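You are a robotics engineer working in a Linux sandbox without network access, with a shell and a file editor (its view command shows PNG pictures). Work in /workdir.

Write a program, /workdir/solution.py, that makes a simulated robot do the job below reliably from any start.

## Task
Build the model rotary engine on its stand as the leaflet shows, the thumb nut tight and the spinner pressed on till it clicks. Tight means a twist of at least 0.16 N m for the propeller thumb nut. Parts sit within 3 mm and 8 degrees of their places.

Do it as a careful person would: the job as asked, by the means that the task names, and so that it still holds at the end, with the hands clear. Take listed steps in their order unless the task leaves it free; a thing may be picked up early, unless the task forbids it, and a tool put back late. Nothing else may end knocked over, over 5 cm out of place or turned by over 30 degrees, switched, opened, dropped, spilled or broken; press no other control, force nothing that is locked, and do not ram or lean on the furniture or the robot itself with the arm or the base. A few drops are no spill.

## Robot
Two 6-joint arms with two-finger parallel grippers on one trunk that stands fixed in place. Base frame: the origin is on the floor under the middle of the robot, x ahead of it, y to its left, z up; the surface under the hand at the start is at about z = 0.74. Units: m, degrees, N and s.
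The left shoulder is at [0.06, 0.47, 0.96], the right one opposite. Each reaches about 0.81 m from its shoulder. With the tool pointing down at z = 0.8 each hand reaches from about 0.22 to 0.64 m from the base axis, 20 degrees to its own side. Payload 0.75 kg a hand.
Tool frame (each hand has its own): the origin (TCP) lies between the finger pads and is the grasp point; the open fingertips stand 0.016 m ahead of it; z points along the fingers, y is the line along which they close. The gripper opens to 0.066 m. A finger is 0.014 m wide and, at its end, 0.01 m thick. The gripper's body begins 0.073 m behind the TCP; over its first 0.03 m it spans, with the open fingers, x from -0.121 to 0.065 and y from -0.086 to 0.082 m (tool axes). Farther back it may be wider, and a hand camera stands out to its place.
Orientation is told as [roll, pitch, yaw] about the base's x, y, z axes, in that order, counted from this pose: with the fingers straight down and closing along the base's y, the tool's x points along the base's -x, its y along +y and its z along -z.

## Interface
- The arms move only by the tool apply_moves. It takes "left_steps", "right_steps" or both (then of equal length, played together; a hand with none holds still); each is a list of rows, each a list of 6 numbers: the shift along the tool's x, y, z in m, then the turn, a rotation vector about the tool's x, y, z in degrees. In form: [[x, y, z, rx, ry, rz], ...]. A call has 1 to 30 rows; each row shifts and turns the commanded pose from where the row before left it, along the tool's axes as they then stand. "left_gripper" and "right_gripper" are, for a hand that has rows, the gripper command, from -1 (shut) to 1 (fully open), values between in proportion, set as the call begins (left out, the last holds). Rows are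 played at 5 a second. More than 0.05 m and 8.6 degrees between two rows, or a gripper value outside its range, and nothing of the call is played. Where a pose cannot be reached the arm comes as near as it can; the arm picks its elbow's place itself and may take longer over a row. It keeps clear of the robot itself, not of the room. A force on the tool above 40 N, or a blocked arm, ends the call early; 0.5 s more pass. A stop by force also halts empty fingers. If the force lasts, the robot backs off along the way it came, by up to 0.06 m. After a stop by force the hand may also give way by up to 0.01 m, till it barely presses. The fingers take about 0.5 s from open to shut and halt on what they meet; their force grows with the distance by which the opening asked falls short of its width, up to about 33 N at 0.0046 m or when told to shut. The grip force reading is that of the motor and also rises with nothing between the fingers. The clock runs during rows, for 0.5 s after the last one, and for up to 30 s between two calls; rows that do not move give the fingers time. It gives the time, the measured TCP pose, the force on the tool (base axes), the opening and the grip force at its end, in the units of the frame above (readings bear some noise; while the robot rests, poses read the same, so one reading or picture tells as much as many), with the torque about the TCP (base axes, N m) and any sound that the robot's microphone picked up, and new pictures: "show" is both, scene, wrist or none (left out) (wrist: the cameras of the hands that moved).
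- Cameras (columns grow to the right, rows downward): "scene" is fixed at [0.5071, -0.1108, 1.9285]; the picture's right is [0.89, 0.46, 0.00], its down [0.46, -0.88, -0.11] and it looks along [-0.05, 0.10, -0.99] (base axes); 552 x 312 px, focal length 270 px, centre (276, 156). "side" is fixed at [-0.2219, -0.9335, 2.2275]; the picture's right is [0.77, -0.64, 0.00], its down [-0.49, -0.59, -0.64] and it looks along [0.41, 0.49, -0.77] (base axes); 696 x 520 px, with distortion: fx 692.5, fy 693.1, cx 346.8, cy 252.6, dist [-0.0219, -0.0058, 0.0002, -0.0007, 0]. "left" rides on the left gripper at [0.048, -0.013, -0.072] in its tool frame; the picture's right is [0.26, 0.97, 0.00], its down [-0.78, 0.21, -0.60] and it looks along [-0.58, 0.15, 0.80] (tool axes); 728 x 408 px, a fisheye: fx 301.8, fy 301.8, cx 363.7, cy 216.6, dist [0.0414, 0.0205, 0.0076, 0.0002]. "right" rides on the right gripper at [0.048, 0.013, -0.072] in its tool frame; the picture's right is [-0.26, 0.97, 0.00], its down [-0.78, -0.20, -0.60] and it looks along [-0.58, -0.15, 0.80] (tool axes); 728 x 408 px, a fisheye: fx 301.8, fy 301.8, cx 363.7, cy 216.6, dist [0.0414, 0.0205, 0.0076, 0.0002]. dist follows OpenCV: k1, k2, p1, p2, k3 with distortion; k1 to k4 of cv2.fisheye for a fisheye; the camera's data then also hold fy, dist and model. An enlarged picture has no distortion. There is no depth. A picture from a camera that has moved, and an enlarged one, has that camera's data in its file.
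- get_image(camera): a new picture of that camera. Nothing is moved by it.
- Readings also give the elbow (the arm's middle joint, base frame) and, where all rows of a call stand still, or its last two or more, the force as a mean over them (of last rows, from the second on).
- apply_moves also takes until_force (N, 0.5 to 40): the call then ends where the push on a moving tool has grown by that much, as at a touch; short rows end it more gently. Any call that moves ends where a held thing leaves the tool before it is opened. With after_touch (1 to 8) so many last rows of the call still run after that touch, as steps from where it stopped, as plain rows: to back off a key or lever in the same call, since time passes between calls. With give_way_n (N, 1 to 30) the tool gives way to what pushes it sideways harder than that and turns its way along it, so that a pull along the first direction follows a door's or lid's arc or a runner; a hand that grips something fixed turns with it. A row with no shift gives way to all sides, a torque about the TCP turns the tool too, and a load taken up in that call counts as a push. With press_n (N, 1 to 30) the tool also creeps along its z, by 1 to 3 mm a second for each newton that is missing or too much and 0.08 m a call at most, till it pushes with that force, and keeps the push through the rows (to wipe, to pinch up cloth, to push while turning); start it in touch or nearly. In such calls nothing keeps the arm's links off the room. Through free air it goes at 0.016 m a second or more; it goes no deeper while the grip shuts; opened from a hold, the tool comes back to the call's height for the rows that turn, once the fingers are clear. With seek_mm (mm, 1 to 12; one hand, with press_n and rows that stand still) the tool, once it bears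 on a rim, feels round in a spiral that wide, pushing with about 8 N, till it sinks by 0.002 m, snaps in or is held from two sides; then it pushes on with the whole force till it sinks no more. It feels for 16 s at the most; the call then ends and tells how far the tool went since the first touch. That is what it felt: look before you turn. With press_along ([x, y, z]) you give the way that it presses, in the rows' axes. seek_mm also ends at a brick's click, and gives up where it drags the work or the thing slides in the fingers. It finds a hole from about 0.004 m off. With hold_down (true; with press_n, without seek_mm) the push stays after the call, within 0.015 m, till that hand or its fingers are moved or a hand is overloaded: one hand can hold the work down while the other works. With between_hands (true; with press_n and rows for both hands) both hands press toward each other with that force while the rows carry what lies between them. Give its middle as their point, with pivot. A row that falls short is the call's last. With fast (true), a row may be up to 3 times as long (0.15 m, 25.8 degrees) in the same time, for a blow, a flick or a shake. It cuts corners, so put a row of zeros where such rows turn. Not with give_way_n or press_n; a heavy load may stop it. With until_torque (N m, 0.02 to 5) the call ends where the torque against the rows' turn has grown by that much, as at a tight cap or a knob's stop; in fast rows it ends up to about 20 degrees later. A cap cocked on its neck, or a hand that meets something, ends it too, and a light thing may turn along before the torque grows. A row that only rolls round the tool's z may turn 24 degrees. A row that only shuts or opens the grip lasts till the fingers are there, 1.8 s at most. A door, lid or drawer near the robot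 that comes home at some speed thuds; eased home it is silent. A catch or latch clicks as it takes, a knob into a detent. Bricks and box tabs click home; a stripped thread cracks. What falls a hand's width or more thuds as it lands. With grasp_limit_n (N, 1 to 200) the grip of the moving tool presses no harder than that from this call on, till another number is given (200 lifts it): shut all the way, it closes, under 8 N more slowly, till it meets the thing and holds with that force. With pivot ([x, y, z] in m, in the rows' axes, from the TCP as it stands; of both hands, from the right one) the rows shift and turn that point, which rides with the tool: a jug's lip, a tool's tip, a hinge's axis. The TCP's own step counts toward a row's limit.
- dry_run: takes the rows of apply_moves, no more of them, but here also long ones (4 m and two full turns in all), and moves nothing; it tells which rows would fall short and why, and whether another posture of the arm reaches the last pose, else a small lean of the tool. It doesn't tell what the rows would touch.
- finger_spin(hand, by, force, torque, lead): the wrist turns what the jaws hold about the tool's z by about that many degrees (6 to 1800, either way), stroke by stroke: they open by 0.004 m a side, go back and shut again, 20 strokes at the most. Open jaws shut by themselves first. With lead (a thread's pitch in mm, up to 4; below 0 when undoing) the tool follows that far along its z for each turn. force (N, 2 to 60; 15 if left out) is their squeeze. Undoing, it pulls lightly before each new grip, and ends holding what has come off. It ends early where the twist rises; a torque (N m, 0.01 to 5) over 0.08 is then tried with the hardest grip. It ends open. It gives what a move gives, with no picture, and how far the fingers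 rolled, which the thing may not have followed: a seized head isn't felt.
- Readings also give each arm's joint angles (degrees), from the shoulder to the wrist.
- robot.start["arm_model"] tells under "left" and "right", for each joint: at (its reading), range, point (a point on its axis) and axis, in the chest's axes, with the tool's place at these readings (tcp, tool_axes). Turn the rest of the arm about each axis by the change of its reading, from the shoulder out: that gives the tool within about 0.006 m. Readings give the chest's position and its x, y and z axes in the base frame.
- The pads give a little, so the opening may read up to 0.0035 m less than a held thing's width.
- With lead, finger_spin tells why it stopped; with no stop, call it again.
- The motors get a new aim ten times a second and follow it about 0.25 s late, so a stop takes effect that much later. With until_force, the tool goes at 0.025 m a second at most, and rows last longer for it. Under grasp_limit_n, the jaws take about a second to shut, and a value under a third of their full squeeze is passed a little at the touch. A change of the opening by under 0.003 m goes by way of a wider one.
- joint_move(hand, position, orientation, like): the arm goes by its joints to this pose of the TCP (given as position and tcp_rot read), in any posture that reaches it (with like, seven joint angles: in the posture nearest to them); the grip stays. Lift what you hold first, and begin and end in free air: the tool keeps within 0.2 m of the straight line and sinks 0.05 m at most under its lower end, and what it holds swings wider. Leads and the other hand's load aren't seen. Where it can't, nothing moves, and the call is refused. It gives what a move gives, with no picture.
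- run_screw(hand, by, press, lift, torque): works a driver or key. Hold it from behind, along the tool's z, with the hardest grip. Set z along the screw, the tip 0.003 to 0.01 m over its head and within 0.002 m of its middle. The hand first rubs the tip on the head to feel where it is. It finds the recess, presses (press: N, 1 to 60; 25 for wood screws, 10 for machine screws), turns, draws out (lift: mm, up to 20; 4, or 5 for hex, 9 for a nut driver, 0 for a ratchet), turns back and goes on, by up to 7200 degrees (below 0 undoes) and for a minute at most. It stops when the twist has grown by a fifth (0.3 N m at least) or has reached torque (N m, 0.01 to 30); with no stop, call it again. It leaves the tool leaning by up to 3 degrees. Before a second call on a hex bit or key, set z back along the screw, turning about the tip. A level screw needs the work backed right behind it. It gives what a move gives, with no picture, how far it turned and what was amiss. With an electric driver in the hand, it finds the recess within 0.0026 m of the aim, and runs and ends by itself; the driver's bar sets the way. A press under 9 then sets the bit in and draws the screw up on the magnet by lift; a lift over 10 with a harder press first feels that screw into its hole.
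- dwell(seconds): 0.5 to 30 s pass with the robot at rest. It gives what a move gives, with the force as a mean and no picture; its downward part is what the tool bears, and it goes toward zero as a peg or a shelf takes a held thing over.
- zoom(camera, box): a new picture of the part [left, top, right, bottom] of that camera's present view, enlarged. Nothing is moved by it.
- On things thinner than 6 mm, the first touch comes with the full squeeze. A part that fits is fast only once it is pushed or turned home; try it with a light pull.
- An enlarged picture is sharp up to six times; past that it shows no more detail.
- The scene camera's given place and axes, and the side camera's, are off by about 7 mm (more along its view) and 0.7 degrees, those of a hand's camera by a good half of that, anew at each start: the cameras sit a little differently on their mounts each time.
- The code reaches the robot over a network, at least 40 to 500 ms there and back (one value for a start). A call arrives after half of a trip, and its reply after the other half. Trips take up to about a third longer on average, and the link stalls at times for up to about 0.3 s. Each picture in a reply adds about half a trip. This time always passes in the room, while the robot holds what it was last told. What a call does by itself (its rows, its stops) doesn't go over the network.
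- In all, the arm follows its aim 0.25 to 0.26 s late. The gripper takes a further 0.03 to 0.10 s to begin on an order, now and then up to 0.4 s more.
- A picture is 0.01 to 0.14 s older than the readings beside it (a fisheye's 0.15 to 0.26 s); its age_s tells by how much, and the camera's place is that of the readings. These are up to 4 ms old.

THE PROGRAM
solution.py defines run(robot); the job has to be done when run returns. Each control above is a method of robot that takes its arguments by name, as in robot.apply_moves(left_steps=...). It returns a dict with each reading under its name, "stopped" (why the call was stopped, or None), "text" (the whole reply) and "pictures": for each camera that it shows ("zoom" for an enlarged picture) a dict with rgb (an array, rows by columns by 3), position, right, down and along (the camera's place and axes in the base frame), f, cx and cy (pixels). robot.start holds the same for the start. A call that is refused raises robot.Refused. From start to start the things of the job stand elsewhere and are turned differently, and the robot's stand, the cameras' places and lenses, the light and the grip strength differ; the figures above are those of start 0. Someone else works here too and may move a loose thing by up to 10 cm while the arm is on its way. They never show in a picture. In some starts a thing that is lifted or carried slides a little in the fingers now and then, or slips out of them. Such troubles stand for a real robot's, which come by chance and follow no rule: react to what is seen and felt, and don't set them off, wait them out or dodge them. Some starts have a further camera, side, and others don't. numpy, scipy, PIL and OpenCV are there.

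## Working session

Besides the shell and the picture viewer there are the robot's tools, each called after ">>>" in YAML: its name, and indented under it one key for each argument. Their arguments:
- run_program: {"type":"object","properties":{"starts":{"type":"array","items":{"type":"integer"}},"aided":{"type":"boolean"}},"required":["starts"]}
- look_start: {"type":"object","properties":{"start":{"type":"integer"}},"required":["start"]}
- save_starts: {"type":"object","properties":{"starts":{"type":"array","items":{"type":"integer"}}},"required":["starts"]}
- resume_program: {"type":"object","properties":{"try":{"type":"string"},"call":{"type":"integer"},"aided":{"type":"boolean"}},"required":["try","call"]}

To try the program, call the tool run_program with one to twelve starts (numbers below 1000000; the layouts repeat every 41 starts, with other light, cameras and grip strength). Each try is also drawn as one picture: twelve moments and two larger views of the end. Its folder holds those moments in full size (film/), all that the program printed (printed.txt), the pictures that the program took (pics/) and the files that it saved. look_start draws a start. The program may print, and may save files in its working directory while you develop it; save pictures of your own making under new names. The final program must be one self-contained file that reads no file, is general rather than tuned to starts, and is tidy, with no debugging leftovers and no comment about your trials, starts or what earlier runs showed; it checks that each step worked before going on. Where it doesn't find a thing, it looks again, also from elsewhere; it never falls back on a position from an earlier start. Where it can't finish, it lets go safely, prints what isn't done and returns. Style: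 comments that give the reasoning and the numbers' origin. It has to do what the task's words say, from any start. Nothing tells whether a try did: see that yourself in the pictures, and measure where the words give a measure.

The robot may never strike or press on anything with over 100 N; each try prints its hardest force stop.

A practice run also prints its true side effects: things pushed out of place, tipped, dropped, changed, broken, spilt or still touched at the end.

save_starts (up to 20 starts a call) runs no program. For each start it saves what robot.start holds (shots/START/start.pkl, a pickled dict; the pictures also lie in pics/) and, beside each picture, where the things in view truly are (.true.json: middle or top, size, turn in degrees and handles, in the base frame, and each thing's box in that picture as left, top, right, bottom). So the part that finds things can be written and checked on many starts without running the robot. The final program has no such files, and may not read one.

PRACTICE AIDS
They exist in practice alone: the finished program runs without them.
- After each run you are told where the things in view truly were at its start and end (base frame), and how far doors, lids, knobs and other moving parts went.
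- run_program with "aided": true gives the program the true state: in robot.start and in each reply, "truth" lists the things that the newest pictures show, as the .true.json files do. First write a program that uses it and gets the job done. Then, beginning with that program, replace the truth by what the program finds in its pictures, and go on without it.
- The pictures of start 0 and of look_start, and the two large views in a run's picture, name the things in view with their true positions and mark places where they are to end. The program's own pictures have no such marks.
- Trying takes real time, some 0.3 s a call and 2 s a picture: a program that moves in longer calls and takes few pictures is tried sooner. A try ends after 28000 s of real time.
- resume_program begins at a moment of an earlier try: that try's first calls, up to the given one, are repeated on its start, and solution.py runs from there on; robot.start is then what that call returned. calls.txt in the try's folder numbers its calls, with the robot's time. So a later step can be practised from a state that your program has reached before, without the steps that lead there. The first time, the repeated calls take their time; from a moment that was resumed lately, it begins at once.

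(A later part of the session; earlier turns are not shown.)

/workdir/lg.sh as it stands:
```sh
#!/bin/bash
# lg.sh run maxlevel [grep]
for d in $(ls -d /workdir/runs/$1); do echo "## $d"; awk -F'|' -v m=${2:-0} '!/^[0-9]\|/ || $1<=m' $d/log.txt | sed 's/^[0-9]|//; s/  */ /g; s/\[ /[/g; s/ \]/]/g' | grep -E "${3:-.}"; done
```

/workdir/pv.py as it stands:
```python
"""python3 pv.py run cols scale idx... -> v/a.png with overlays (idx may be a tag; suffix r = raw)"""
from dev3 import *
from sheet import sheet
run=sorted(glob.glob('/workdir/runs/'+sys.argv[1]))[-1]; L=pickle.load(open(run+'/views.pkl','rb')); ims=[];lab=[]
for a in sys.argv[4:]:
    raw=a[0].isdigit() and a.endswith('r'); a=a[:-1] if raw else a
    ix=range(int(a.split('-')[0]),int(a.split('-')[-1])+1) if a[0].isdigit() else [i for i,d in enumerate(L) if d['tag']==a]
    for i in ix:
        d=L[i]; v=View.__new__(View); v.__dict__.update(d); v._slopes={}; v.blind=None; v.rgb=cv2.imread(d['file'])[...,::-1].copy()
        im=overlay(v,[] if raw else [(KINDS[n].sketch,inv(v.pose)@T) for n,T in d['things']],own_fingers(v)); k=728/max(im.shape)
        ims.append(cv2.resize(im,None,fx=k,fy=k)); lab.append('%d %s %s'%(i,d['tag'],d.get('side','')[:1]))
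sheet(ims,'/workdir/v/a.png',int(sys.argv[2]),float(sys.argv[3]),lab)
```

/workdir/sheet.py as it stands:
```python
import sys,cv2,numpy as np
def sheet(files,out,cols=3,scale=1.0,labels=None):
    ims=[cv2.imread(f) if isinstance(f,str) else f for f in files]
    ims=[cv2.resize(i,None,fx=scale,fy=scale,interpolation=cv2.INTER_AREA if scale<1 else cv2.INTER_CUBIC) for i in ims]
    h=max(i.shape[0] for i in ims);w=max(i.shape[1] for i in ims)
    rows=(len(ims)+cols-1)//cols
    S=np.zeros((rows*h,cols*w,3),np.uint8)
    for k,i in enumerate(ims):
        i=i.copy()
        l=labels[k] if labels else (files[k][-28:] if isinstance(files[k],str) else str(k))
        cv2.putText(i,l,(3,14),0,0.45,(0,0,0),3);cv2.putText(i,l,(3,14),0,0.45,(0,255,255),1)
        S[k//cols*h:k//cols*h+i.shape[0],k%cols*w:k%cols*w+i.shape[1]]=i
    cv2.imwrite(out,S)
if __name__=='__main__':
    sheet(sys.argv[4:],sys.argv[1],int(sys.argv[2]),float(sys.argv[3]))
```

```bash
cd /workdir; ./lg.sh "031*" 1 'WANT|TROUBLE|choose|inspect|put down|shut|checkpoint| grip .*\] \[[^]]* [^]]* [^]]*\]' | cut -c1-175; awk '$9>20' v/top.txt | awk '{print $9,$12}' | head -20 | tr '\n' ';'
```

```text
## /workdir/runs/031_start451
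42|75 == checkpoint survey 42 cpu 50 rss 425
53|119 inspect cylinder [592.95 76.91 10.08] z [0. -0. 1.] merit 0.70
53|119 choose cylinder left cost 1.6 end lean -30 z [0. -0.5 -0.87] tip [30. -3. -5.] at [595. 183. 10.] roll 45 2
67|141 shut 52.9 33.3 [2.09 -0.53 -2.52 -0.37 -0.21 -0.14]
70|144 grip [-5.2 1.67 3.27 -1.53 -0.67 -0.05] [0.31 0.31 0.31 0.31 0.28 0.31 0.31 0.31] opening 52.9 lean -29 [29.96 -10.43 -10.48]
70|144 choose cylinder left cost 2.3 end lean -29 z [0.01 -0.49 -0.87] tip [30. -10. -10.] at [581. 131. 14.] roll 0 28
78|159 grip [0.36 -0.26 0.13 -0.5 -0.83 0.58] [0.31 0.31 0.31 0.29 0.31 0.3] opening 52.9 lean -28 [29.9 -10.12 -10.77]
82|166 put down [-0.27 -0.22 3.37 -0.17 0.15 0.3]
95|183 inspect cylinder [597.43 53.87 10.32] z [-0. -0. 1.] merit 0.66
95|183 choose cylinder left cost 9.5 lean 15 z [0.61 0.21 -0.77] tip [26. 1. -2.] at [459. 229. 10.] roll 0 2
106|205 TROUBLE the fingers do not get down beside the cylinder
133|244 inspect cylinder [603.6 32.92 2.53] z [0.02 -0.17 0.99] merit 0.49
133|244 TROUBLE no hand can take the cylinder as it lies
158|289 inspect cylinder [598.43 41.72 11.78] z [0.01 -0.22 0.97] merit 0.53
158|289 TROUBLE no hand can take the cylinder as it lies
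173|316 == checkpoint site 173 cpu 104 rss 425
173|316 WANT 45
183|329 inspect cylinder [337.63 296.03 10.19] z [-0.01 -0. 1.] merit 0.78
183|329 choose cylinder left cost 2.0 end lean -7 z [0. -0.13 -0.99] tip [30. -1. -6.] at [321. 291. 10.] roll 45 2
195|349 shut 52.5 33.0 [-1.02 0.41 -0.59 0.25 -0.04 0.31]
198|352 grip [-2.4 -1.58 2.67 -6.47 6.44 -1.83] [0.27 0.29 0.28 0.29 0.29 0.29 0.34 0.27] opening 52.5 lean -17 [30.29 -3.55 -8.13]
198|352 choose cylinder left cost 1.6 end lean -17 z [0.03 -0.29 -0.96] tip [30. -4. -8.] at [321. 291. 13.] roll 45 24
203|364 grip [1.23 -0.12 1.58 -4. -14.94 0.44] [0.3 0.29 0.29 0.33 0.29 0.3] opening 52.5 lean -2 [29.11 -2.62 -12.15]
208|372 put down [1.5 -0.75 5.83 1.14 -0.23 1.36]
210|375 WANT -45
220|387 inspect cylinder [320.43 293.95 10.71] z [0.62 -0.35 0.7] merit 0.70
220|387 choose cylinder left cost 3.5 end lean -7 z [0. -0.13 -0.99] tip [30. -1. -6.] at [379. 221. 10.] roll -45 2
231|403 shut 53.2 33.3 [0.44 -0.07 -0.17 0.08 0.05 0.09]
234|406 grip [1.61 -0.05 4.78 -1.58 -5.69 -0.1] [0.29 0.31 0.3 0.29 0.34 0.31 0.29 0.3] opening 53.2 lean -2 [29.27 -2.97 -11.]
234|406 choose cylinder left cost 1.4 end lean -2 z [-0.02 -0.03 -1.] tip [29. -3. -11.] at [311. 329. 10.] roll -45 1
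240|423 grip [-1.2 -1.37 -1.13 2.79 -0.65 -4.03] [0.31 0.32 0.32 0.29 0.33 0.31] opening 53.2 lean -4 [30.19 -1.69 -7.06]
245|430 put down [0.89 -0.24 0.46 0.17 0.41 0.49]
247|433 WANT -90
258|448 inspect cylinder [313.06 324.41 10.73] z [0.32 0.63 0.71] merit 0.76
258|448 choose cylinder left cost 1.7 end lean 60 z [0. 0.87 -0.5] tip [30. 5. -3.] at [349. 339. 10.] roll -90 2
269|467 shut 53.0 33.0 [-0.45 -0.67 -0.77 -0.05 -0.32 0.58]
272|470 grip [3.36 5.52 -5.81 3.69 -1.78 0.46] [0.32 0.3 0.33 0.31 0.33 0.34 0.32 0.36] opening 53.0 lean 56 [29.72 -3.99 -4.39]
272|470 choose cylinder left cost 0.6 end lean 56 z [0.01 0.83 -0.56] tip [30. -4. -4.] at [349. 339. 10.] roll -90 1
278|486 grip [-0.5 -0.1 7.58 5.04 8.31 0.44] [0.39 0.38 0.38 0.39 0.35 0.44] opening 53.0 lean 66 [29.42 4.12 -3.59]
283|494 put down [-0.89 0.48 -0.64 -0.89 -1.8 -0.01]
285|498 WANT 0
295|509 inspect cylinder [348.02 336.78 11.04] z [0.86 -0.51 -0.] merit 0.77
295|509 choose cylinder left cost 5.4 end lean 52 z [0. 0.79 -0.61] tip [30. 5. -4.] at [409. 231. 10.] roll 0 18
306|526 shut 52.7 33.4 [-1.13 -0.24 -0.26 -0.06 0.17 0.15]
309|529 grip [-0.46 0.21 -8.87 4.62 1.39 -0.4] [0.33 0.34 0.34 0.29 0.37 0.31 0.32 0.34] opening 52.7 lean 56 [29.97 -5.34 -4.14]
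309|529 choose cylinder left cost 1.6 end lean 56 z [0.05 0.83 -0.56] tip [30. -5. -4.] at [389. 231. 10.] roll 0 2
315|545 grip [0.56 0.4 -0.38 0.47 0.53 0.75] [0.37 0.33 0.33 0.31 0.34 0.33] opening 52.7 lean 56 [29.78 -5.06 -4.09]
321|554 put down [0.87 -0.21 -0.47 -0.19 -0.44 0.25]
323|557 WANT 45
333|571 inspect cylinder [394.48 236.76 9.66] z [-0.04 -0.07 1.] merit 0.72
333|571 choose cylinder left cost 2.0 end lean -7 z [0. -0.13 -0.99] tip [30. -1. -6.] at [409. 231. 10.] roll 45 2
345|591 shut 52.8 33.0 [-0.57 1.46 0.12 0.26 0.16 0.09]
350|595 grip [-1.08 0.15 -0.44 2.16 4.89 -0.92] [0.35 0.36 0.36 0.34 0.31 0.28 0.32 0.36] opening 52.8 lean -11 [29.23 -1.55 -7.48]
350|595 choose cylinder left cost 1.0 end lean -11 z [-0.06 -0.19 -0.98] tip [29. -2. -7.] at [409. 231. 11.] roll 45 6
355|606 grip [-7.71 -5.04 -6.19 5.92 -8.37 -2.54] [0.3 0.3 0.35 0.31 0.33 0.31] opening 52.3 lean -1 [30.02 -3.51 1.54]
361|616 put down [-0.45 -0.09 0.15 -0.27 0.06 -0.11]
373|632 inspect cylinder [412.77 238.07 9.89] z [0.6 0.39 0.7] merit 0.72
383|647 inspect crankcase cover [465.3 -98.7 -0.3] z [-0. 0. 1.] merit 0.84
383|647 choose crankcase cover right cost 0.0 z [0. 0. -1.] tip [1. -7. 2.] at [455. -105. 0.] roll 0 2
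400|672 shut 64.1 32.8 [2.17 0.11 -1.91 0.02 -0.11 0.28]
404|676 choose crankcase cover right cost 0.5 z [-0. -0. -1.] tip [2. -9. -0.] at [455. -105. 1.] roll 0 47
416|693 put down [0.35 0.36 0.15 -0.26 0.19 0.09]
## /workdir/runs/031_start452
43|77 == checkpoint survey 43 cpu 53 rss 427
53|120 inspect spinner [556.12 -78.82 0.73] z [0.01 0.01 1.] merit 1.00
53|120 choose spinner right cost 0.6 z [0.26 0.22 -0.94] tip [2. 1. 3.] at [555. -105. 0.] roll 0 2
65|135 shut 20.7 32.6 [-0.93 -1.1 -2.48 -0.14 -0.75 -0.1]
73|143 choose spinner right cost 0.8 z [0.31 0.22 -0.92] tip [-0. -0. 2.] at [555. -105. 1.] roll 0 35
83|155 put down [-0.13 -0.26 0.96 -0.17 0.24 -0.06]
95|172 inspect cylinder [619.92 62. 10.61] z [-0. 0. 1.] merit 0.68
95|172 choose cylinder left cost 21.0 lean 35 z [0.5 0.5 -0.71] tip [31. 3. -4.] at [601. 279. 10.] roll 0 23
107|200 shut 19.5 32.6 [-1.41 -0.28 -1.28 -0.26 -0.24 -0.01]
110|202 grip [-17.49 -10.15 -0.2 -0.62 -0.67 45.79] [0.19 0.2 0.31 0.34 0.68 0.68 0.59 0.68] opening 19.5 lean -1 [23.33 0.06 -5.22]
110|202 choose cylinder left cost 1.6 lean -1 z [0.7 -0.01 -0.71] tip [23. 0. -5.] at [601. 279. 10.] roll 0 1
120|220 put down [-0.47 -0.49 0.33 0.3 0.22 0.47]
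122|223 == checkpoint site 122 cpu 75 rss 427
122|223 WANT 45
132|235 inspect cylinder [379.96 270.49 9.66] z [0.02 -0.03 1.] merit 0.75
132|235 choose cylinder left cost 1.6 end lean -7 z [0. -0.13 -0.99] tip [30. -1. -6.] at [389. 271. 10.] roll 45 2
138|245 TROUBLE the cylinder has been moved
143|251 WANT -45
166|279 inspect cylinder [409.54 177.77 10.24] z [-0.01 -0.02 1.] merit 0.71
166|279 choose cylinder left cost 1.4 end lean 23 z [0. 0.38 -0.92] tip [30. 2. -6.] at [443. 215. 10.] roll -45 2
178|295 shut 53.0 33.2 [0.73 -0.66 -0.08 -0.52 -0.03 -0.29]
182|299 grip [-1.14 0.43 -0.38 2.17 -1.88 -0.32] [0.29 0.25 0.33 0.25 0.32 0.3 0.33 0.3] opening 53.0 lean 24 [29.61 0.75 -6.38]
182|299 choose cylinder left cost 0.2 end lean 24 z [-0.04 0.41 -0.91] tip [30. 1. -6.] at [443. 215. 10.] roll -45 1
188|313 grip [-0.14 0.17 0.15 -1.89 -0.13 0.36] [0.28 0.28 0.28 0.28 0.26 0.23] opening 52.7 lean 24 [29.61 0.75 -6.38]
197|325 put down [0.91 -0.61 0.83 0.02 -0.29 -0.37]
199|328 WANT -90
209|342 inspect cylinder [440.47 214.66 10.46] z [-0.02 -0.71 0.7] merit 0.74
209|342 choose cylinder left cost 1.4 end lean 60 z [0. 0.87 -0.5] tip [30. 5. -3.] at [429. 239. 10.] roll -90 2
220|360 shut 53.0 33.8 [1.26 -0.58 -0.02 -0.31 0.21 -0.11]
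224|364 grip [-0.3 -5.46 -7.89 6.32 -1.52 1.51] [0.3 0.32 0.33 0.34 0.34 0.34 0.23 0.34] opening 53.0 lean 67 [30. -4.75 -1.5]
224|364 choose cylinder left cost 0.2 end lean 67 z [0.03 0.92 -0.4] tip [30. -5. -2.] at [439. 229. 10.] roll -90 1
229|374 grip [1.01 -1.4 0.95 -6.81 -5.92 -2.04] [0.35 0.35 0.35 0.35 0.36 0.34] opening 53.0 lean 58 [30.12 -5.05 -1.41]
235|384 put down [-0.01 0.2 -0.09 0.01 -0.11 0.01]
237|387 WANT 0
247|398 inspect cylinder [435.02 227.42 10.23] z [0.52 -0.85 -0.01] merit 0.68
 try: dev3._log('WANT',want); t=roll(t,want)
 m=choose(b,job.arms,t,goals); job.pick(m.arm,t,m.grasp)
id, 0.0;used, ;3553.2 ;id, 0.0;used, ;3605.6 ;id, 0.0;used, ;3605.6 ;id, 0.0;used, ;3605.7 ;id, 0.0;used, ;3496.8 ;96.9 python3.13;29.1 python3.13;id, 0.0;used, ;3441.4 ;
```

```bash
cd /workdir; ./lg.sh "031*451" 2 '' | awk -F'|' '($1>=83 && $1<=173)' | grep -v 'bearings\|slid' | cut -c1-160; python3 pv.py '031*451' 4 0.55 24-26 28 29 31 32 39 40 2>&1 | tail -1;  ./lg.sh "031*451" 2 'pic' | awk -F'|' '($1>=83 && $1<=173)' | sed 's/.*pic//' | tr '\n' ';'
```

```text
95|183 pic 22 inspect
95|183 pic 23 inspect
95|183 inspect cylinder [597.43 53.87 10.32] z [-0. -0. 1.] merit 0.66
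95|183 choose cylinder left cost 9.5 lean 15 z [0.61 0.21 -0.77] tip [26. 1. -2.] at [459. 229. 10.] roll 0 2
100|199 before [0.17 0.06 0.06 -0.05 0.01 -0.05] share 0.66
100|199 pic 25 before
102|201 sink [-3.66 -0.41 17.16 -0.26 -0.39 0.06] 
103|202 sink [-2.54 -0.85 8.89 -0.28 -0.42 -0.05] 
104|203 sink [-0.46 -0.36 3.62 -0.38 -0.56 -0.04] 
105|204 sink [1.27 -1.05 3.59 -0.54 -0.78 -0.01] 
106|205 sink [2.11 -1.96 3.74 -0.97 -1.07 -0.03] 
106|205 TROUBLE the fingers do not get down beside the cylinder
122|228 model [0.04 -0.2 0.12 -0.1] [0.77 0.75]
122|228 pic 28 stand
122|228 pic 29 stand
133|244 pic 32 inspect
133|244 pic 33 inspect
133|244 inspect cylinder [603.6 32.92 2.53] z [0.02 -0.17 0.99] merit 0.49
133|244 TROUBLE no hand can take the cylinder as it lies
147|271 model [0.02 0.3 0.19 0.19] [0.76 0.77]
147|271 pic 36 stand
147|271 pic 37 stand
158|289 pic 40 inspect
158|289 pic 41 inspect
158|289 inspect cylinder [598.43 41.72 11.78] z [0.01 -0.22 0.97] merit 0.53
158|289 TROUBLE no hand can take the cylinder as it lies
173|316 model [-0.11 0.22 0.44 -0.34] [0.75 0.76]
173|316 pic 44 stand
173|316 pic 45 stand
173|316 == checkpoint site 173 cpu 104 rss 425
173|316 WANT 45
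 20 bearings; 21 bearings; 22 inspect; 23 inspect; 24 bearings; 25 before; 26 bearings; 27 bearings; 28 stand; 29 stand; 30 bearings; 31 bearings; 32 inspect; 33 inspect; 34 bearings; 35 bearings; 36 stand; 37 stand; 38 bearings; 39 bearings; 40 inspect; 41 inspect; 42 bearings; 43 bearings; 44 stand; 45 stand;
```

```bash
cd /workdir && wc -l src/*.py && cat dev_solution.py && cat build.py && free -m && nproc
```

```text
   111 src/a_geom.py
   150 src/b_grid.py
   427 src/c_arm.py
   252 src/d_shape.py
   227 src/e_parts.py
    31 src/f_survey.py
   358 src/g_find.py
   147 src/h_bench.py
   355 src/i_plan.py
   532 src/j_hands.py
   241 src/k_build.py
   221 src/l_top.py
  3052 total
import sys; sys.path.insert(0,'/workdir')
from dev3 import *
import l_top, dev3
l_top.save=save
@guarded
def run(robot):
    HOOKS['log']=dev3._log; HOOKS['show']=dev3._show; l_top.print=lambda *a:(dev3._log(*a),print(*a))
    ST['robot']=Proxy(robot); l_top.run(ST['robot'])
"""concatenates src/ into final.py without the dev lines"""
import glob,re
out=[]
for f in sorted(glob.glob('/workdir/src/?_*.py')):
    L=[l for l in open(f).read().split('\n') if not l.rstrip().endswith('#dev') and not re.match(r'from [a-z]_\w+ import \*',l)]
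    out.append('\n'.join(L).strip('\n'))
s=re.sub(r'\n{4,}','\n\n\n','\n\n\n'.join(out))+'\n'
s=re.sub(r'\n\n\n(    +\S)',r'\n\n\1',s)
head=open('/workdir/header.txt').read() if glob.glob('/workdir/header.txt') else ''
open('/workdir/final.py','w').write(head+s); compile(s,'final','exec'); print(len(s.split('\n')),'lines; longest',max(map(len,s.split('\n'))))
               total        used        free      shared  buff/cache   available
Mem:            3987         290        3765          13         110        3696
Swap:              0           0           0
2
```

```bash
cd /workdir && cat src/i_plan.py
```

```text
from h_bench import *

# ---------------------------------------------------------------- keeping clear, and choosing grasps

HAND_CLOUDS = {side: Shape().add(body).add(fingers_shape(FULL_OPENING)).cloud(10 * MM) for side, body in BODIES.items()}
FINGER_CORNERS = np.concatenate([solid[3] for solid in FINGER.solids])
BODY_CORNERS = {side: np.concatenate([solid[3] for solid in body.solids]) for side, body in BODIES.items()}


class Space:
    """What an arm must keep clear of: the bench, the things on it, and maybe the other hand."""

    def __init__(self, bench, arm, without=(), other=None, more=()):
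        self.bench, self.arm = bench, arm
        clouds = [thing.cloud() for thing in bench.things if thing not in without] + [bench.edge(), *more]
        self.points = np.concatenate(clouds + ([apply(other.tool(), HAND_CLOUDS[other.side])] if other else []))
        self.tree = cKDTree(self.points)

    def hand(self, T, opening):
        """The hand's clearance. Body and forearm are known less exactly than the fingers and get a margin."""
        local = apply(inv(T), self.points)
        local = local[np.all(np.abs(local - [-0.03, 0, -0.1]) < [0.125, 0.11, 0.15], 1)]
        folded = np.c_[local[:, 0], np.abs(local[:, 1]) - opening / 2, local[:, 2]]
        fingers, body = fingertips(T, opening), apply(T, BODY_CORNERS[self.arm.side])
        wrist = apply(T, -0.2 * Z)
        forearm = wrist + np.outer([0, 0.05, 0.1], unit(self.arm.shoulder + 0.25 * Z - wrist))
        return min(FINGER.distances(folded).min(initial=0.03), self.bench.headroom(fingers).min(),
                   BODIES[self.arm.side].distances(local).min(initial=0.03) - 3 * MM,
                   self.bench.headroom(body).min() - 6 * MM, self.tree.query(forearm)[0].min() - 0.045)

    def approach(self, T, opening, back, rise=0.0):
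        """The hand's least clearance on its way to a grasp and away from it, as far as that matters."""
        least = norm((apply(T, BODY_CORNERS[self.arm.side]) - self.arm.shoulder)[:, :2]).min() - 0.11      # to the arm's own foot
        for by in (0 * Z, *(back + np.outer([0, 12, 30], MM * way_out(T)))[not back.any():], *np.outer(np.arange(1, 4) / 3, rise * Z)[:3 * bool(rise)]):
            if least > -2 * MM:
                least = min(least, self.hand(shifted(T, by), opening))
        return least

    def load(self, points):
        return min(self.tree.query(points, distance_upper_bound=0.05)[0].min(), self.bench.headroom(points).min())

    def route(self, goal, opening, load=None, margin=22 * MM):
        """Joint angles that swing the hand to a goal, lifted just enough over whatever stands between.

        load is the points of a held thing in the tool's frame.
        """
        arm = self.arm
        ends = arm.tool(), arm.tool(goal)
        count = int(max(2, norm(gap(*ends)[:3]) / (15 * MM), np.abs(goal - arm.q).max() / (4 * DEG)))
        shares = np.linspace(0, 1, count + 1)
        swing = [arm.q + (goal - arm.q) * share for share in shares]
        poses = [arm.tool(q) for q in swing]
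        heights, way = np.array([T[2, 3] for T in ends]), norm(gap(*ends)[:2])
        for T, share in zip(poses, shares):
            T[2, 3] = heights @ [1 - share, share]
            if load is not None:        # a part is carried low, so that it doesn't fall far if it slips
                T[2, 3] = min(T[2, 3], max(heights.min(), *(heights - 1.2 * way * np.array([share, 1 - share]))))

        def clearance(q):
            T = arm.tool(q)
            points = apply(T, TIP[None] if load is None else load)
            # Loose things may have been moved, so the route also stays above any of them, known or not.
            return min(self.hand(T, opening), self.load(points), points[:, 2].min() - 22 * MM)

        def lifted(i, lift):
            # What this much lift doesn't clear is the leaflet, so from there on the hand also draws back.
            return arm.toward(shifted(poses[i], min(lift, 0.22) * Z - max(lift - 0.22, 0) * X), swing[i])

        # Near its ends a route need be no clearer than they are.
        places = np.array([T[:3, 3] for T in poses])
        needed = np.min([np.full(count + 1, margin)] + [clearance(swing[i]) - 2 * MM + 0.7 * norm(places - places[i])
                                                        for i in (0, -1)], 0)
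        lifts, checked = np.zeros(count + 1), np.full(count + 1, -1.0)
        apart = np.abs(np.arange(count + 1) - np.arange(count + 1)[:, None])
        while np.any(lifts > checked + MM):
            for i in np.nonzero(lifts > checked + MM)[0]:
                while clearance(lifted(i, lifts[i])) < needed[i]:
                    lifts[i] += 15 * MM
                    if lifts[i] > 0.35:
                        raise Trouble('there is no free way for the %s hand' % arm.side)
                checked[i] = lifts[i]
            lifts = (lifts - 15 * MM * apart).max(1)
        # The arm trails its aim and cuts corners, so it rises a step early.
        lifts = np.maximum(lifts, (lifts - 15 * MM * np.maximum(apart - 1, 0)).max(1))
        rise, fall = (np.arange(0, lift, 20 * MM)[1:] for lift in lifts[[0, -1]])
        over = [lifted(i, lifts[i]) for i in range(count + 1)]
        return ([lifted(0, lift) for lift in rise] + over[:1] * (2 if len(rise) else 1) + over[1:-1][1::2 if load is None else 1]
                + over[-1:] * (2 if len(fall) else 1) + [lifted(count, lift) for lift in fall[::-1]] + [goal])


def gripping(tip, axes):
    """The tool's pose with the middle of its fingertips at a point."""
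    return pose(tip - axes @ TIP, axes)


def way_out(T):
    """The direction in which open fingers leave a thing: as near to straight up as their plane allows."""
    return unit(Z - T[:3, 1] * T[2, 1])


# Crankcase and cover are no narrower than the opening, so they are taken this far off their middle.
CHORDS = {CRANKCASE: 8 * MM, COVER: 2 * MM}
CYLINDER_LENGTH = 60.5 * MM
WIDTHS = {CYLINDER: 20.6 * MM, CRANKCASE: 64 * MM, COVER: 64 * MM}


def backing(kind, T, grasp):
    """At a chord the fingers have no room to spare, so they come down farther out, by this shift, and slide in."""
    return T[:3, :3] @ unit(apply(grasp, TIP) * [1, 1, 0]) * (17 * MM - CHORDS[kind]) if kind in CHORDS else 0 * Z


def endwise(grasp):
    """Whether a grasp takes a cylinder by its two ends. Only so can it be rolled and set down flat."""
    return np.abs(grasp[..., 0, 1]) > 0.8


def width_of(kind):
    return WIDTHS.get(kind, 2 * kind.radius)


def opening_for(kind, grasp=np.eye(4)):
    """How far the fingers open round a thing. A cylinder that lies askew to them takes more room."""
    if kind is CYLINDER:
        sine = min(abs(grasp[0, 1]), 0.9)
        return min((width_of(kind) + 18 * MM * sine) / np.sqrt(1 - sine ** 2) + 8 * MM, FULL_OPENING)
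    return min(width_of(kind) + 11 * MM, FULL_OPENING)


@functools.cache
def grasps_of(kind):
    """All ways to hold a kind, as tool poses in its frame: before the fingers shut, and after. And their costs."""
    found = []
    if kind is CYLINDER:
        for along, depth, pitch, aside, flip in itertools.product((30, 40, 24), (5.5, 3), np.arange(-45, 46, 7.5),
                                                                  np.arange(-135, 136, 7.5), (0, np.pi)):
            R = turn(X * aside * DEG) @ turn(Y * pitch * DEG) @ HAND_DOWN @ turn(Z * flip)
            T, off = gripping((X * along + R[:, 2] * depth) * MM, R), wrap(aside, 45)
            if abs(off) < 20:       # the barrel has eight sides, and rolls till the pads lie on two of them
                found.append((T, spun(-X * off * DEG) @ T, (along != 30) + (depth < 5) + (pitch / 35) ** 2 + (off / 8) ** 2))
        for aside, pitch, quarter in itertools.product(np.arange(-180, 180, 7.5) * DEG, (0, -5, 5), (90 * DEG, -90 * DEG)):
            R = turn(X * aside) @ turn(Y * pitch * DEG) @ HAND_DOWN @ turn(Z * quarter)
            T = gripping(X * CYLINDER_LENGTH / 2 + R[:, 2] * 6 * MM, R)
            found.append((T, T, 1 + abs(pitch) / 2))
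        # At the limit of reach the hand has no choice of direction, and the closing fingers swing the cylinder round.
        for flat, skew, pitch, flip in itertools.product(np.arange(-135, 136, 45) * DEG, (-45, -30, -15, 15, 30, 45),
                                                         (-52, -45, -37, -30, 30, 37, 45, 52), (0, np.pi)):
            before, after = (turn(X * flat) @ turn(Z * angle * DEG) @ turn(Y * pitch * DEG) @ HAND_DOWN @ turn(Z * flip) for angle in (skew, 0))
            found.append((*(gripping((X * 28 + R[:, 2] * 5.5) * MM, R) for R in (before, after)), 8 + abs(skew) / 5 + (pitch / 35) ** 2))
    else:
        # The fingertips stay above spokes; beside the thin washer they go as low as its pedestal lets them.
        clear = {INTAKE: 7, PUSH_RODS: 4.5, WASHER: -1.8, NUT: 4.5}.get(kind, 1.5) * MM
        # Seen from a flat of the nine-sided parts, the flanks at the chord are within 10 degrees of parallel.
        yaws = NINTHS + np.pi if kind in CHORDS else np.arange(0, 360, 10) * DEG
        yaws = yaws[np.abs(np.cos(yaws)) > 0.85] if kind is PROPELLER else yaws      # well clear of the blades
        below = -np.arange(6, 36, 3)[:, None] * MM * Z
        for yaw, pitch, flip, higher in itertools.product(yaws, np.arange(0, 51, 5) * DEG, (0, np.pi), (0, 2.7 * MM)):
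            R = turn(Z * yaw) @ turn(-Y * pitch) @ HAND_DOWN @ turn(Z * flip)
            ahead = -CHORDS[kind] - TIP_WIDTH / 2 * np.cos(pitch) if kind in CHORDS else 6 * MM * np.sin(pitch)
            T = gripping(ahead * radial(yaw) + Z * (clear + higher + TIP_WIDTH / 2 * np.sin(pitch)), R)
            # The hand's own camera should see the shaft past a pipe or a blade.
            hidden = kind.sketch.hides(below, apply(T, EYE), 3 * MM).mean() if kind in (INTAKE, PROPELLER) else 0
            found.append((T, T, (pitch / (45 * DEG)) ** 2 + 0.5 * (flip > 0) + 2 * (higher > 0) + hidden))
    return tuple(map(np.array, zip(*found)))


class Goal:
    """Where a thing may be let go, what that choice costs, and from how high it comes down to there.

    seat is where it then comes to rest. A goal on the bench has the arm and grasp that are to take it on, if any.
    """

    def __init__(self, T, cost=0.0, rise=30 * MM, seat=None, on_bench=False, then=None):
        self.pose, self.cost, self.rise, self.seat = T, cost, rise, T if seat is None else seat
        self.on_bench, self.then = on_bench, then


Move = collections.namedtuple('Move', 'cost arm grasp goal')


def crossing(arm, poses):
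    """A cost for a hand that leans toward the other arm, whose camera is to watch from there."""
    toward_other = unit((arm.shoulder * [1, -1, 1] - poses[..., :3, 3])[..., :2])
    return (np.maximum(-np.sum(poses[..., :2, 2] * toward_other, -1) - 0.1, 0) / 0.2) ** 2


def slant(poses):
    """A cost for a hand that leans over the bench, and most for fingers that close on a slant: the lower one has no room."""
    sine, upright = np.abs(poses[..., 2, 1]), -poses[..., 2, 2]
    return np.where((sine < 0.45) & (upright > 0.4), (sine / 0.25) ** 2 + 2 * (1 - upright), np.inf)


def fingertips(T, opening):
    tips = FINGER_CORNERS + Y * opening / 2
    return apply(T, np.r_[tips, tips * [1, -1, 1]])


def choose(bench, arms, thing, goals, held=None, picking=True, limit=30.0):
    """The cheapest move of a thing to a goal with both ends in reach and clear; None if there is none.

    held is the grasp already made, if any; picking False leaves aside how the thing lies now.
    """
    kind = thing.kind
    open_grasps, grasps, costs = grasps_of(kind) if held is None else (held[None], held[None], np.zeros(1))
    if kind is CYLINDER and not picking and held is None:
        costs = costs + 2 * np.abs(lean_of(grasps)) / (45 * DEG)        # it would have to be rolled on the mat first
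    if kind is CYLINDER and goals and not goals[0].on_bench:
        costs = np.where(np.abs(open_grasps[:, 0, 1]) > 0.2, np.inf, costs)     # only a square grasp serves for a slot
    picking, options = picking and held is None, []
    costs = costs + bench.whim * np.random.default_rng(bench.setbacks).random(len(costs))
    for a, arm in enumerate(arms):
        first = costs + (arm.strain(thing.pose @ open_grasps) + slant(thing.pose @ open_grasps) if picking else 0)
        usable = np.nonzero(first < limit)[0]
        for m, goal in enumerate(goals):
            places = goal.pose @ grasps[usable]
            total = first[usable] + goal.cost + (slant(places) if goal.on_bench else crossing(arm, places))
            keep = total < limit
            places, total = places[keep], total[keep] + arm.strain(places[keep])
            places[:, 2, 3] += goal.rise
            total += arm.strain(places)
            options.append(np.c_[total, np.tile([a, m], (len(total), 1)), usable[keep]][total < limit])
    options = np.concatenate(options + [np.zeros((0, 4))])
    # Of the thing itself, only spokes and blades are in the hand's way.
    outer = thing.cloud()[(norm(kind.cloud[:, :2]) > kind.radius + 5 * MM) & (kind is not CYLINDER)]
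    spaces, known = {arm: Space(bench, arm, [thing], more=[outer] * picking) for arm in bench.arms}, {}

    def room(arm, place, grasp, rise=0):
        T = place @ grasp
        key = arm, rise, tuple(np.round(T[:3].ravel(), 3))
        if key not in known:
            known[key] = spaces[arm].approach(T, opening_for(kind, grasp), backing(kind, place, grasp), rise)
        return known[key]

    best = None
    for cost, *index in options[np.argsort(options[:, 0])]:
        if best and cost >= best.cost or len(known) > 3000:
            break
        arm, goal, number = arms[int(index[0])], copy.copy(goals[int(index[1])]), int(index[2])
        if (picking and room(arm, thing.pose, open_grasps[number]) < 0.5 * MM
                or goal.then and room(goal.then.arm, goal.seat, goal.then.grasp) < 0.5 * MM):
            continue
        if goal.on_bench:       # fingertips that reach below the thing must let it go a little above the mat
            fall = max(0.6 * MM - fingertips(goal.pose @ grasps[number], opening_for(kind, grasps[number]))[:, 2].min(), 0)
            goal.pose, cost = shifted(goal.pose, Z * fall), cost + fall / (2 * MM)
        left = room(arm, goal.pose, grasps[number], goal.rise)
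        if left > (0.3 * MM if held is None else -1.5 * MM):
            # The grasp will turn out a little otherwise than planned, so a close fit at the model costs more.
            cost += 0 if goal.on_bench else 1.5 * max(2.5 - left / MM, 0)
            if best is None or cost < best.cost:
                best = Move(cost, arm, open_grasps[number], goal)
    if best: log('  choose', kind.name, best.arm.side, 'cost %.1f' % best.cost, ('end ' * int(endwise(best.grasp)) + 'lean %.0f' % (lean_of(best.grasp) / DEG)) * (kind is CYLINDER), 'z', best.grasp[:3, 2], 'tip', np.round(apply(best.grasp, TIP) / MM), 'at', np.round(best.goal.pose[:3, 3] / MM), 'roll %.0f' % (roll_of(best.goal.pose) / DEG), len(known), level=1 + (not picking and held is None or limit == 8))  #dev
    return best


def roll_of(T):
    """How far a lying cylinder is rolled from having its post up."""
    return np.arctan2(T[..., 2, 1], T[..., 2, 2])


def spots(bench, thing, wanted=(), count=200):
    """Goals on free parts of the mat, the cheaper the nearer they bring a thing to one of the moves wanted."""
    kind = thing.kind
    others = cKDTree(np.concatenate([other.cloud() for other in bench.things if other is not thing] + [bench.reserved])[:, :2])
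    x, y = np.meshgrid(*[np.arange(0.025 - size, size - 0.02, 0.02) for size in MAT_SIZE / 2])
    places = bench.middle + np.c_[x.ravel(), y.ravel(), 0 * x.ravel()]
    # Spokes and blades may overhang the mat, but not the hub.
    hub = 28 * MM if kind is CYLINDER else kind.radius
    places = places[(others.query(places[:, :2])[0] > min(kind.radius, 20 * MM) + 15 * MM) & bench.on_mat(places, hub + 4 * MM)]
    outline = kind.cloud[np.unique(np.floor(kind.cloud[:, :2] / (6 * MM)), axis=0, return_index=True)[1]] - kind.middle
    poses, costs = [], []
    # A cylinder rests on any flat of its eight-sided barrel.
    for roll in np.arange(-90, 91, 45) * DEG if kind is CYLINDER else [0]:
        for yaw in np.arange(0, 360, 30 if kind.fold < 2 else 15) * DEG:
            R = turn(Z * yaw) @ turn(X * roll)
            points = places[:, None] + outline @ R.T + Z * (kind.height if kind is CYLINDER else kind.height / 2)
            room = others.query(points[..., :2], distance_upper_bound=0.04)[0].min(1).clip(0, 0.04)
            free = (room > 8 * MM) & (bench.headroom(points + 10 * MM * (X + Z)).min(1) > 0) & ~bench.overshadowed(points, 8 * MM)
            for place, gap_left in zip(places[free], room[free]):
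                poses.append(pose(place - R @ kind.middle + Z * (kind.height if kind is CYLINDER else kind.height / 2), R))
                costs.append(2 * (1 - gap_left / 0.04) ** 2 + 2 * norm(place - thing.middle))
    if not poses:
        return []
    poses, costs = np.array(poses), np.array(costs)
    direct = np.array([move.arm.strain(poses @ move.grasp) + slant(poses @ move.grasp) for move in wanted] or [0 * costs])
    onward = direct + np.array([[move.cost] for move in wanted] or 0)
    if wanted:
        # Where one step is not enough, the other hand's side needs another, and so does each 45 degrees of roll.
        onward = np.minimum(onward, [move.cost + 10 + 8 * (kind is CYLINDER) * np.abs(roll_of(poses) + lean_of(move.grasp)) / (45 * DEG)
                                     + 10 * np.maximum(norm((poses[:, :3, 3] - move.arm.shoulder)[:, :2]) - 0.5, 0) for move in wanted])
    costs = costs + onward.min(0)
    # Each roll and each stretch of the mat keeps its share, since the cheapest may be out of the first arm's reach.
    groups = np.round(roll_of(poses) / (45 * DEG)) * 100 + np.floor((poses[:, 1, 3] - bench.middle[1]) / 0.11)
    rank = np.zeros(len(poses))
    for group in np.unique(groups):
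        members = np.nonzero(groups == group)[0]
        rank[members[np.argsort(costs[members])]] = np.arange(len(members))
    goals = []
    for i in np.argsort(costs + 1.5 * rank)[:count]:
        next_move = np.argmin(onward[:, i])
        then = wanted[next_move] if wanted and direct[next_move, i] < 10 else None
        goals.append(Goal(poses[i], costs[i], 25 * MM, on_bench=True, then=then))
    return goals


def lean_of(grasp):
    """How far a grasp is rolled about a cylinder's axis."""
    return np.arctan2(grasp[..., 1, 2], -grasp[..., 2, 2])


def seats_on_shaft(bench, kind):
    """The places of a disc. Where the hand would meet the shaft, it may slide the last bit by itself."""
    goals = []
    for yaw in NINTHS[::3] if kind.fold == 3 else np.arange(0, 360, 10) * DEG:
        seat = bench.all(STAND)[0].pose @ pose(Z * kind.seat, turn(Z * yaw))
        # The propeller's blades should not hang over what is still to be fetched.
        places = np.abs([apply(inv(seat), thing.middle)[:2] for thing in bench.loose() if thing.kind is not PROPELLER] or [[1, 1]])
        shade = 60 * np.maximum(0.11 - norm(np.maximum(places - [0.13, 0], 0)).min(), 0) * (kind is PROPELLER)
        for slide in np.array([0, 4, 8, 16, 28]) * MM:
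            if slide < 5 * MM or kind.seat + slide < (ROD_TOP - 15) * MM:
                goals.append(Goal(shifted(seat, Z * slide), shade + slide / (5 * MM), (SHAFT_TOP + 12) * MM - kind.seat - slide, seat))
    return goals


def slot_pose(crankcase, slot):
    """A cylinder's place: its flange in the middle of the slot's play, and on the slot's floor."""
    return crankcase @ spun(Z * NINTHS[slot]) @ pose(np.array([25.05, 0, 12]) * MM)


def slot_goal(crankcase, slot):
    return Goal(slot_pose(crankcase.pose, slot), 0, 24 * MM)


def slot_order(bench, arms, crankcase):
    """The order in which to fill the slots: a hand that must lean sideways needs the slot on that side still empty."""
    model, spare = [thing for thing in bench.things if thing.placed], Thing(CYLINDER, pose(Z), None)

    @functools.cache
    def cost(slot, before, after):
        if not (before and after) and cost(slot, True, True) < 1.5:
            return cost(slot, True, True)
        trial = copy.copy(bench)
        trial.things = model + [Thing(CYLINDER, slot_pose(crankcase.pose, (slot + step) % 9), None)
                                for step, filled in ((-1, before), (1, after), (-2, before), (2, after)) if filled]
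        move = choose(trial, arms, spare, [slot_goal(crankcase, slot)], picking=False)
        return move.cost if move else 100

    # later[i] says that slot i comes after slot i - 1; round the circle they can't all agree.
    later = min((later for later in itertools.product((False, True), repeat=9) if 0 < sum(later) < 9),
                key=lambda later: sum(cost(i, later[i], not later[(i + 1) % 9]) for i in range(9)))
    order = []
    while len(order) < 9:
        ready = [i for i in range(9) if i not in order and (not later[i] or (i - 1) % 9 in order)
                 and (later[(i + 1) % 9] or (i + 1) % 9 in order)]
        order.append(max(ready, key=lambda i: cost(i, True, True)))
    log('slots', [(i, round(heading(slot_pose(crankcase.pose, i)) / DEG), round(cost(i, later[i], not later[(i + 1) % 9]), 1)) for i in order])  #dev
    return order
```

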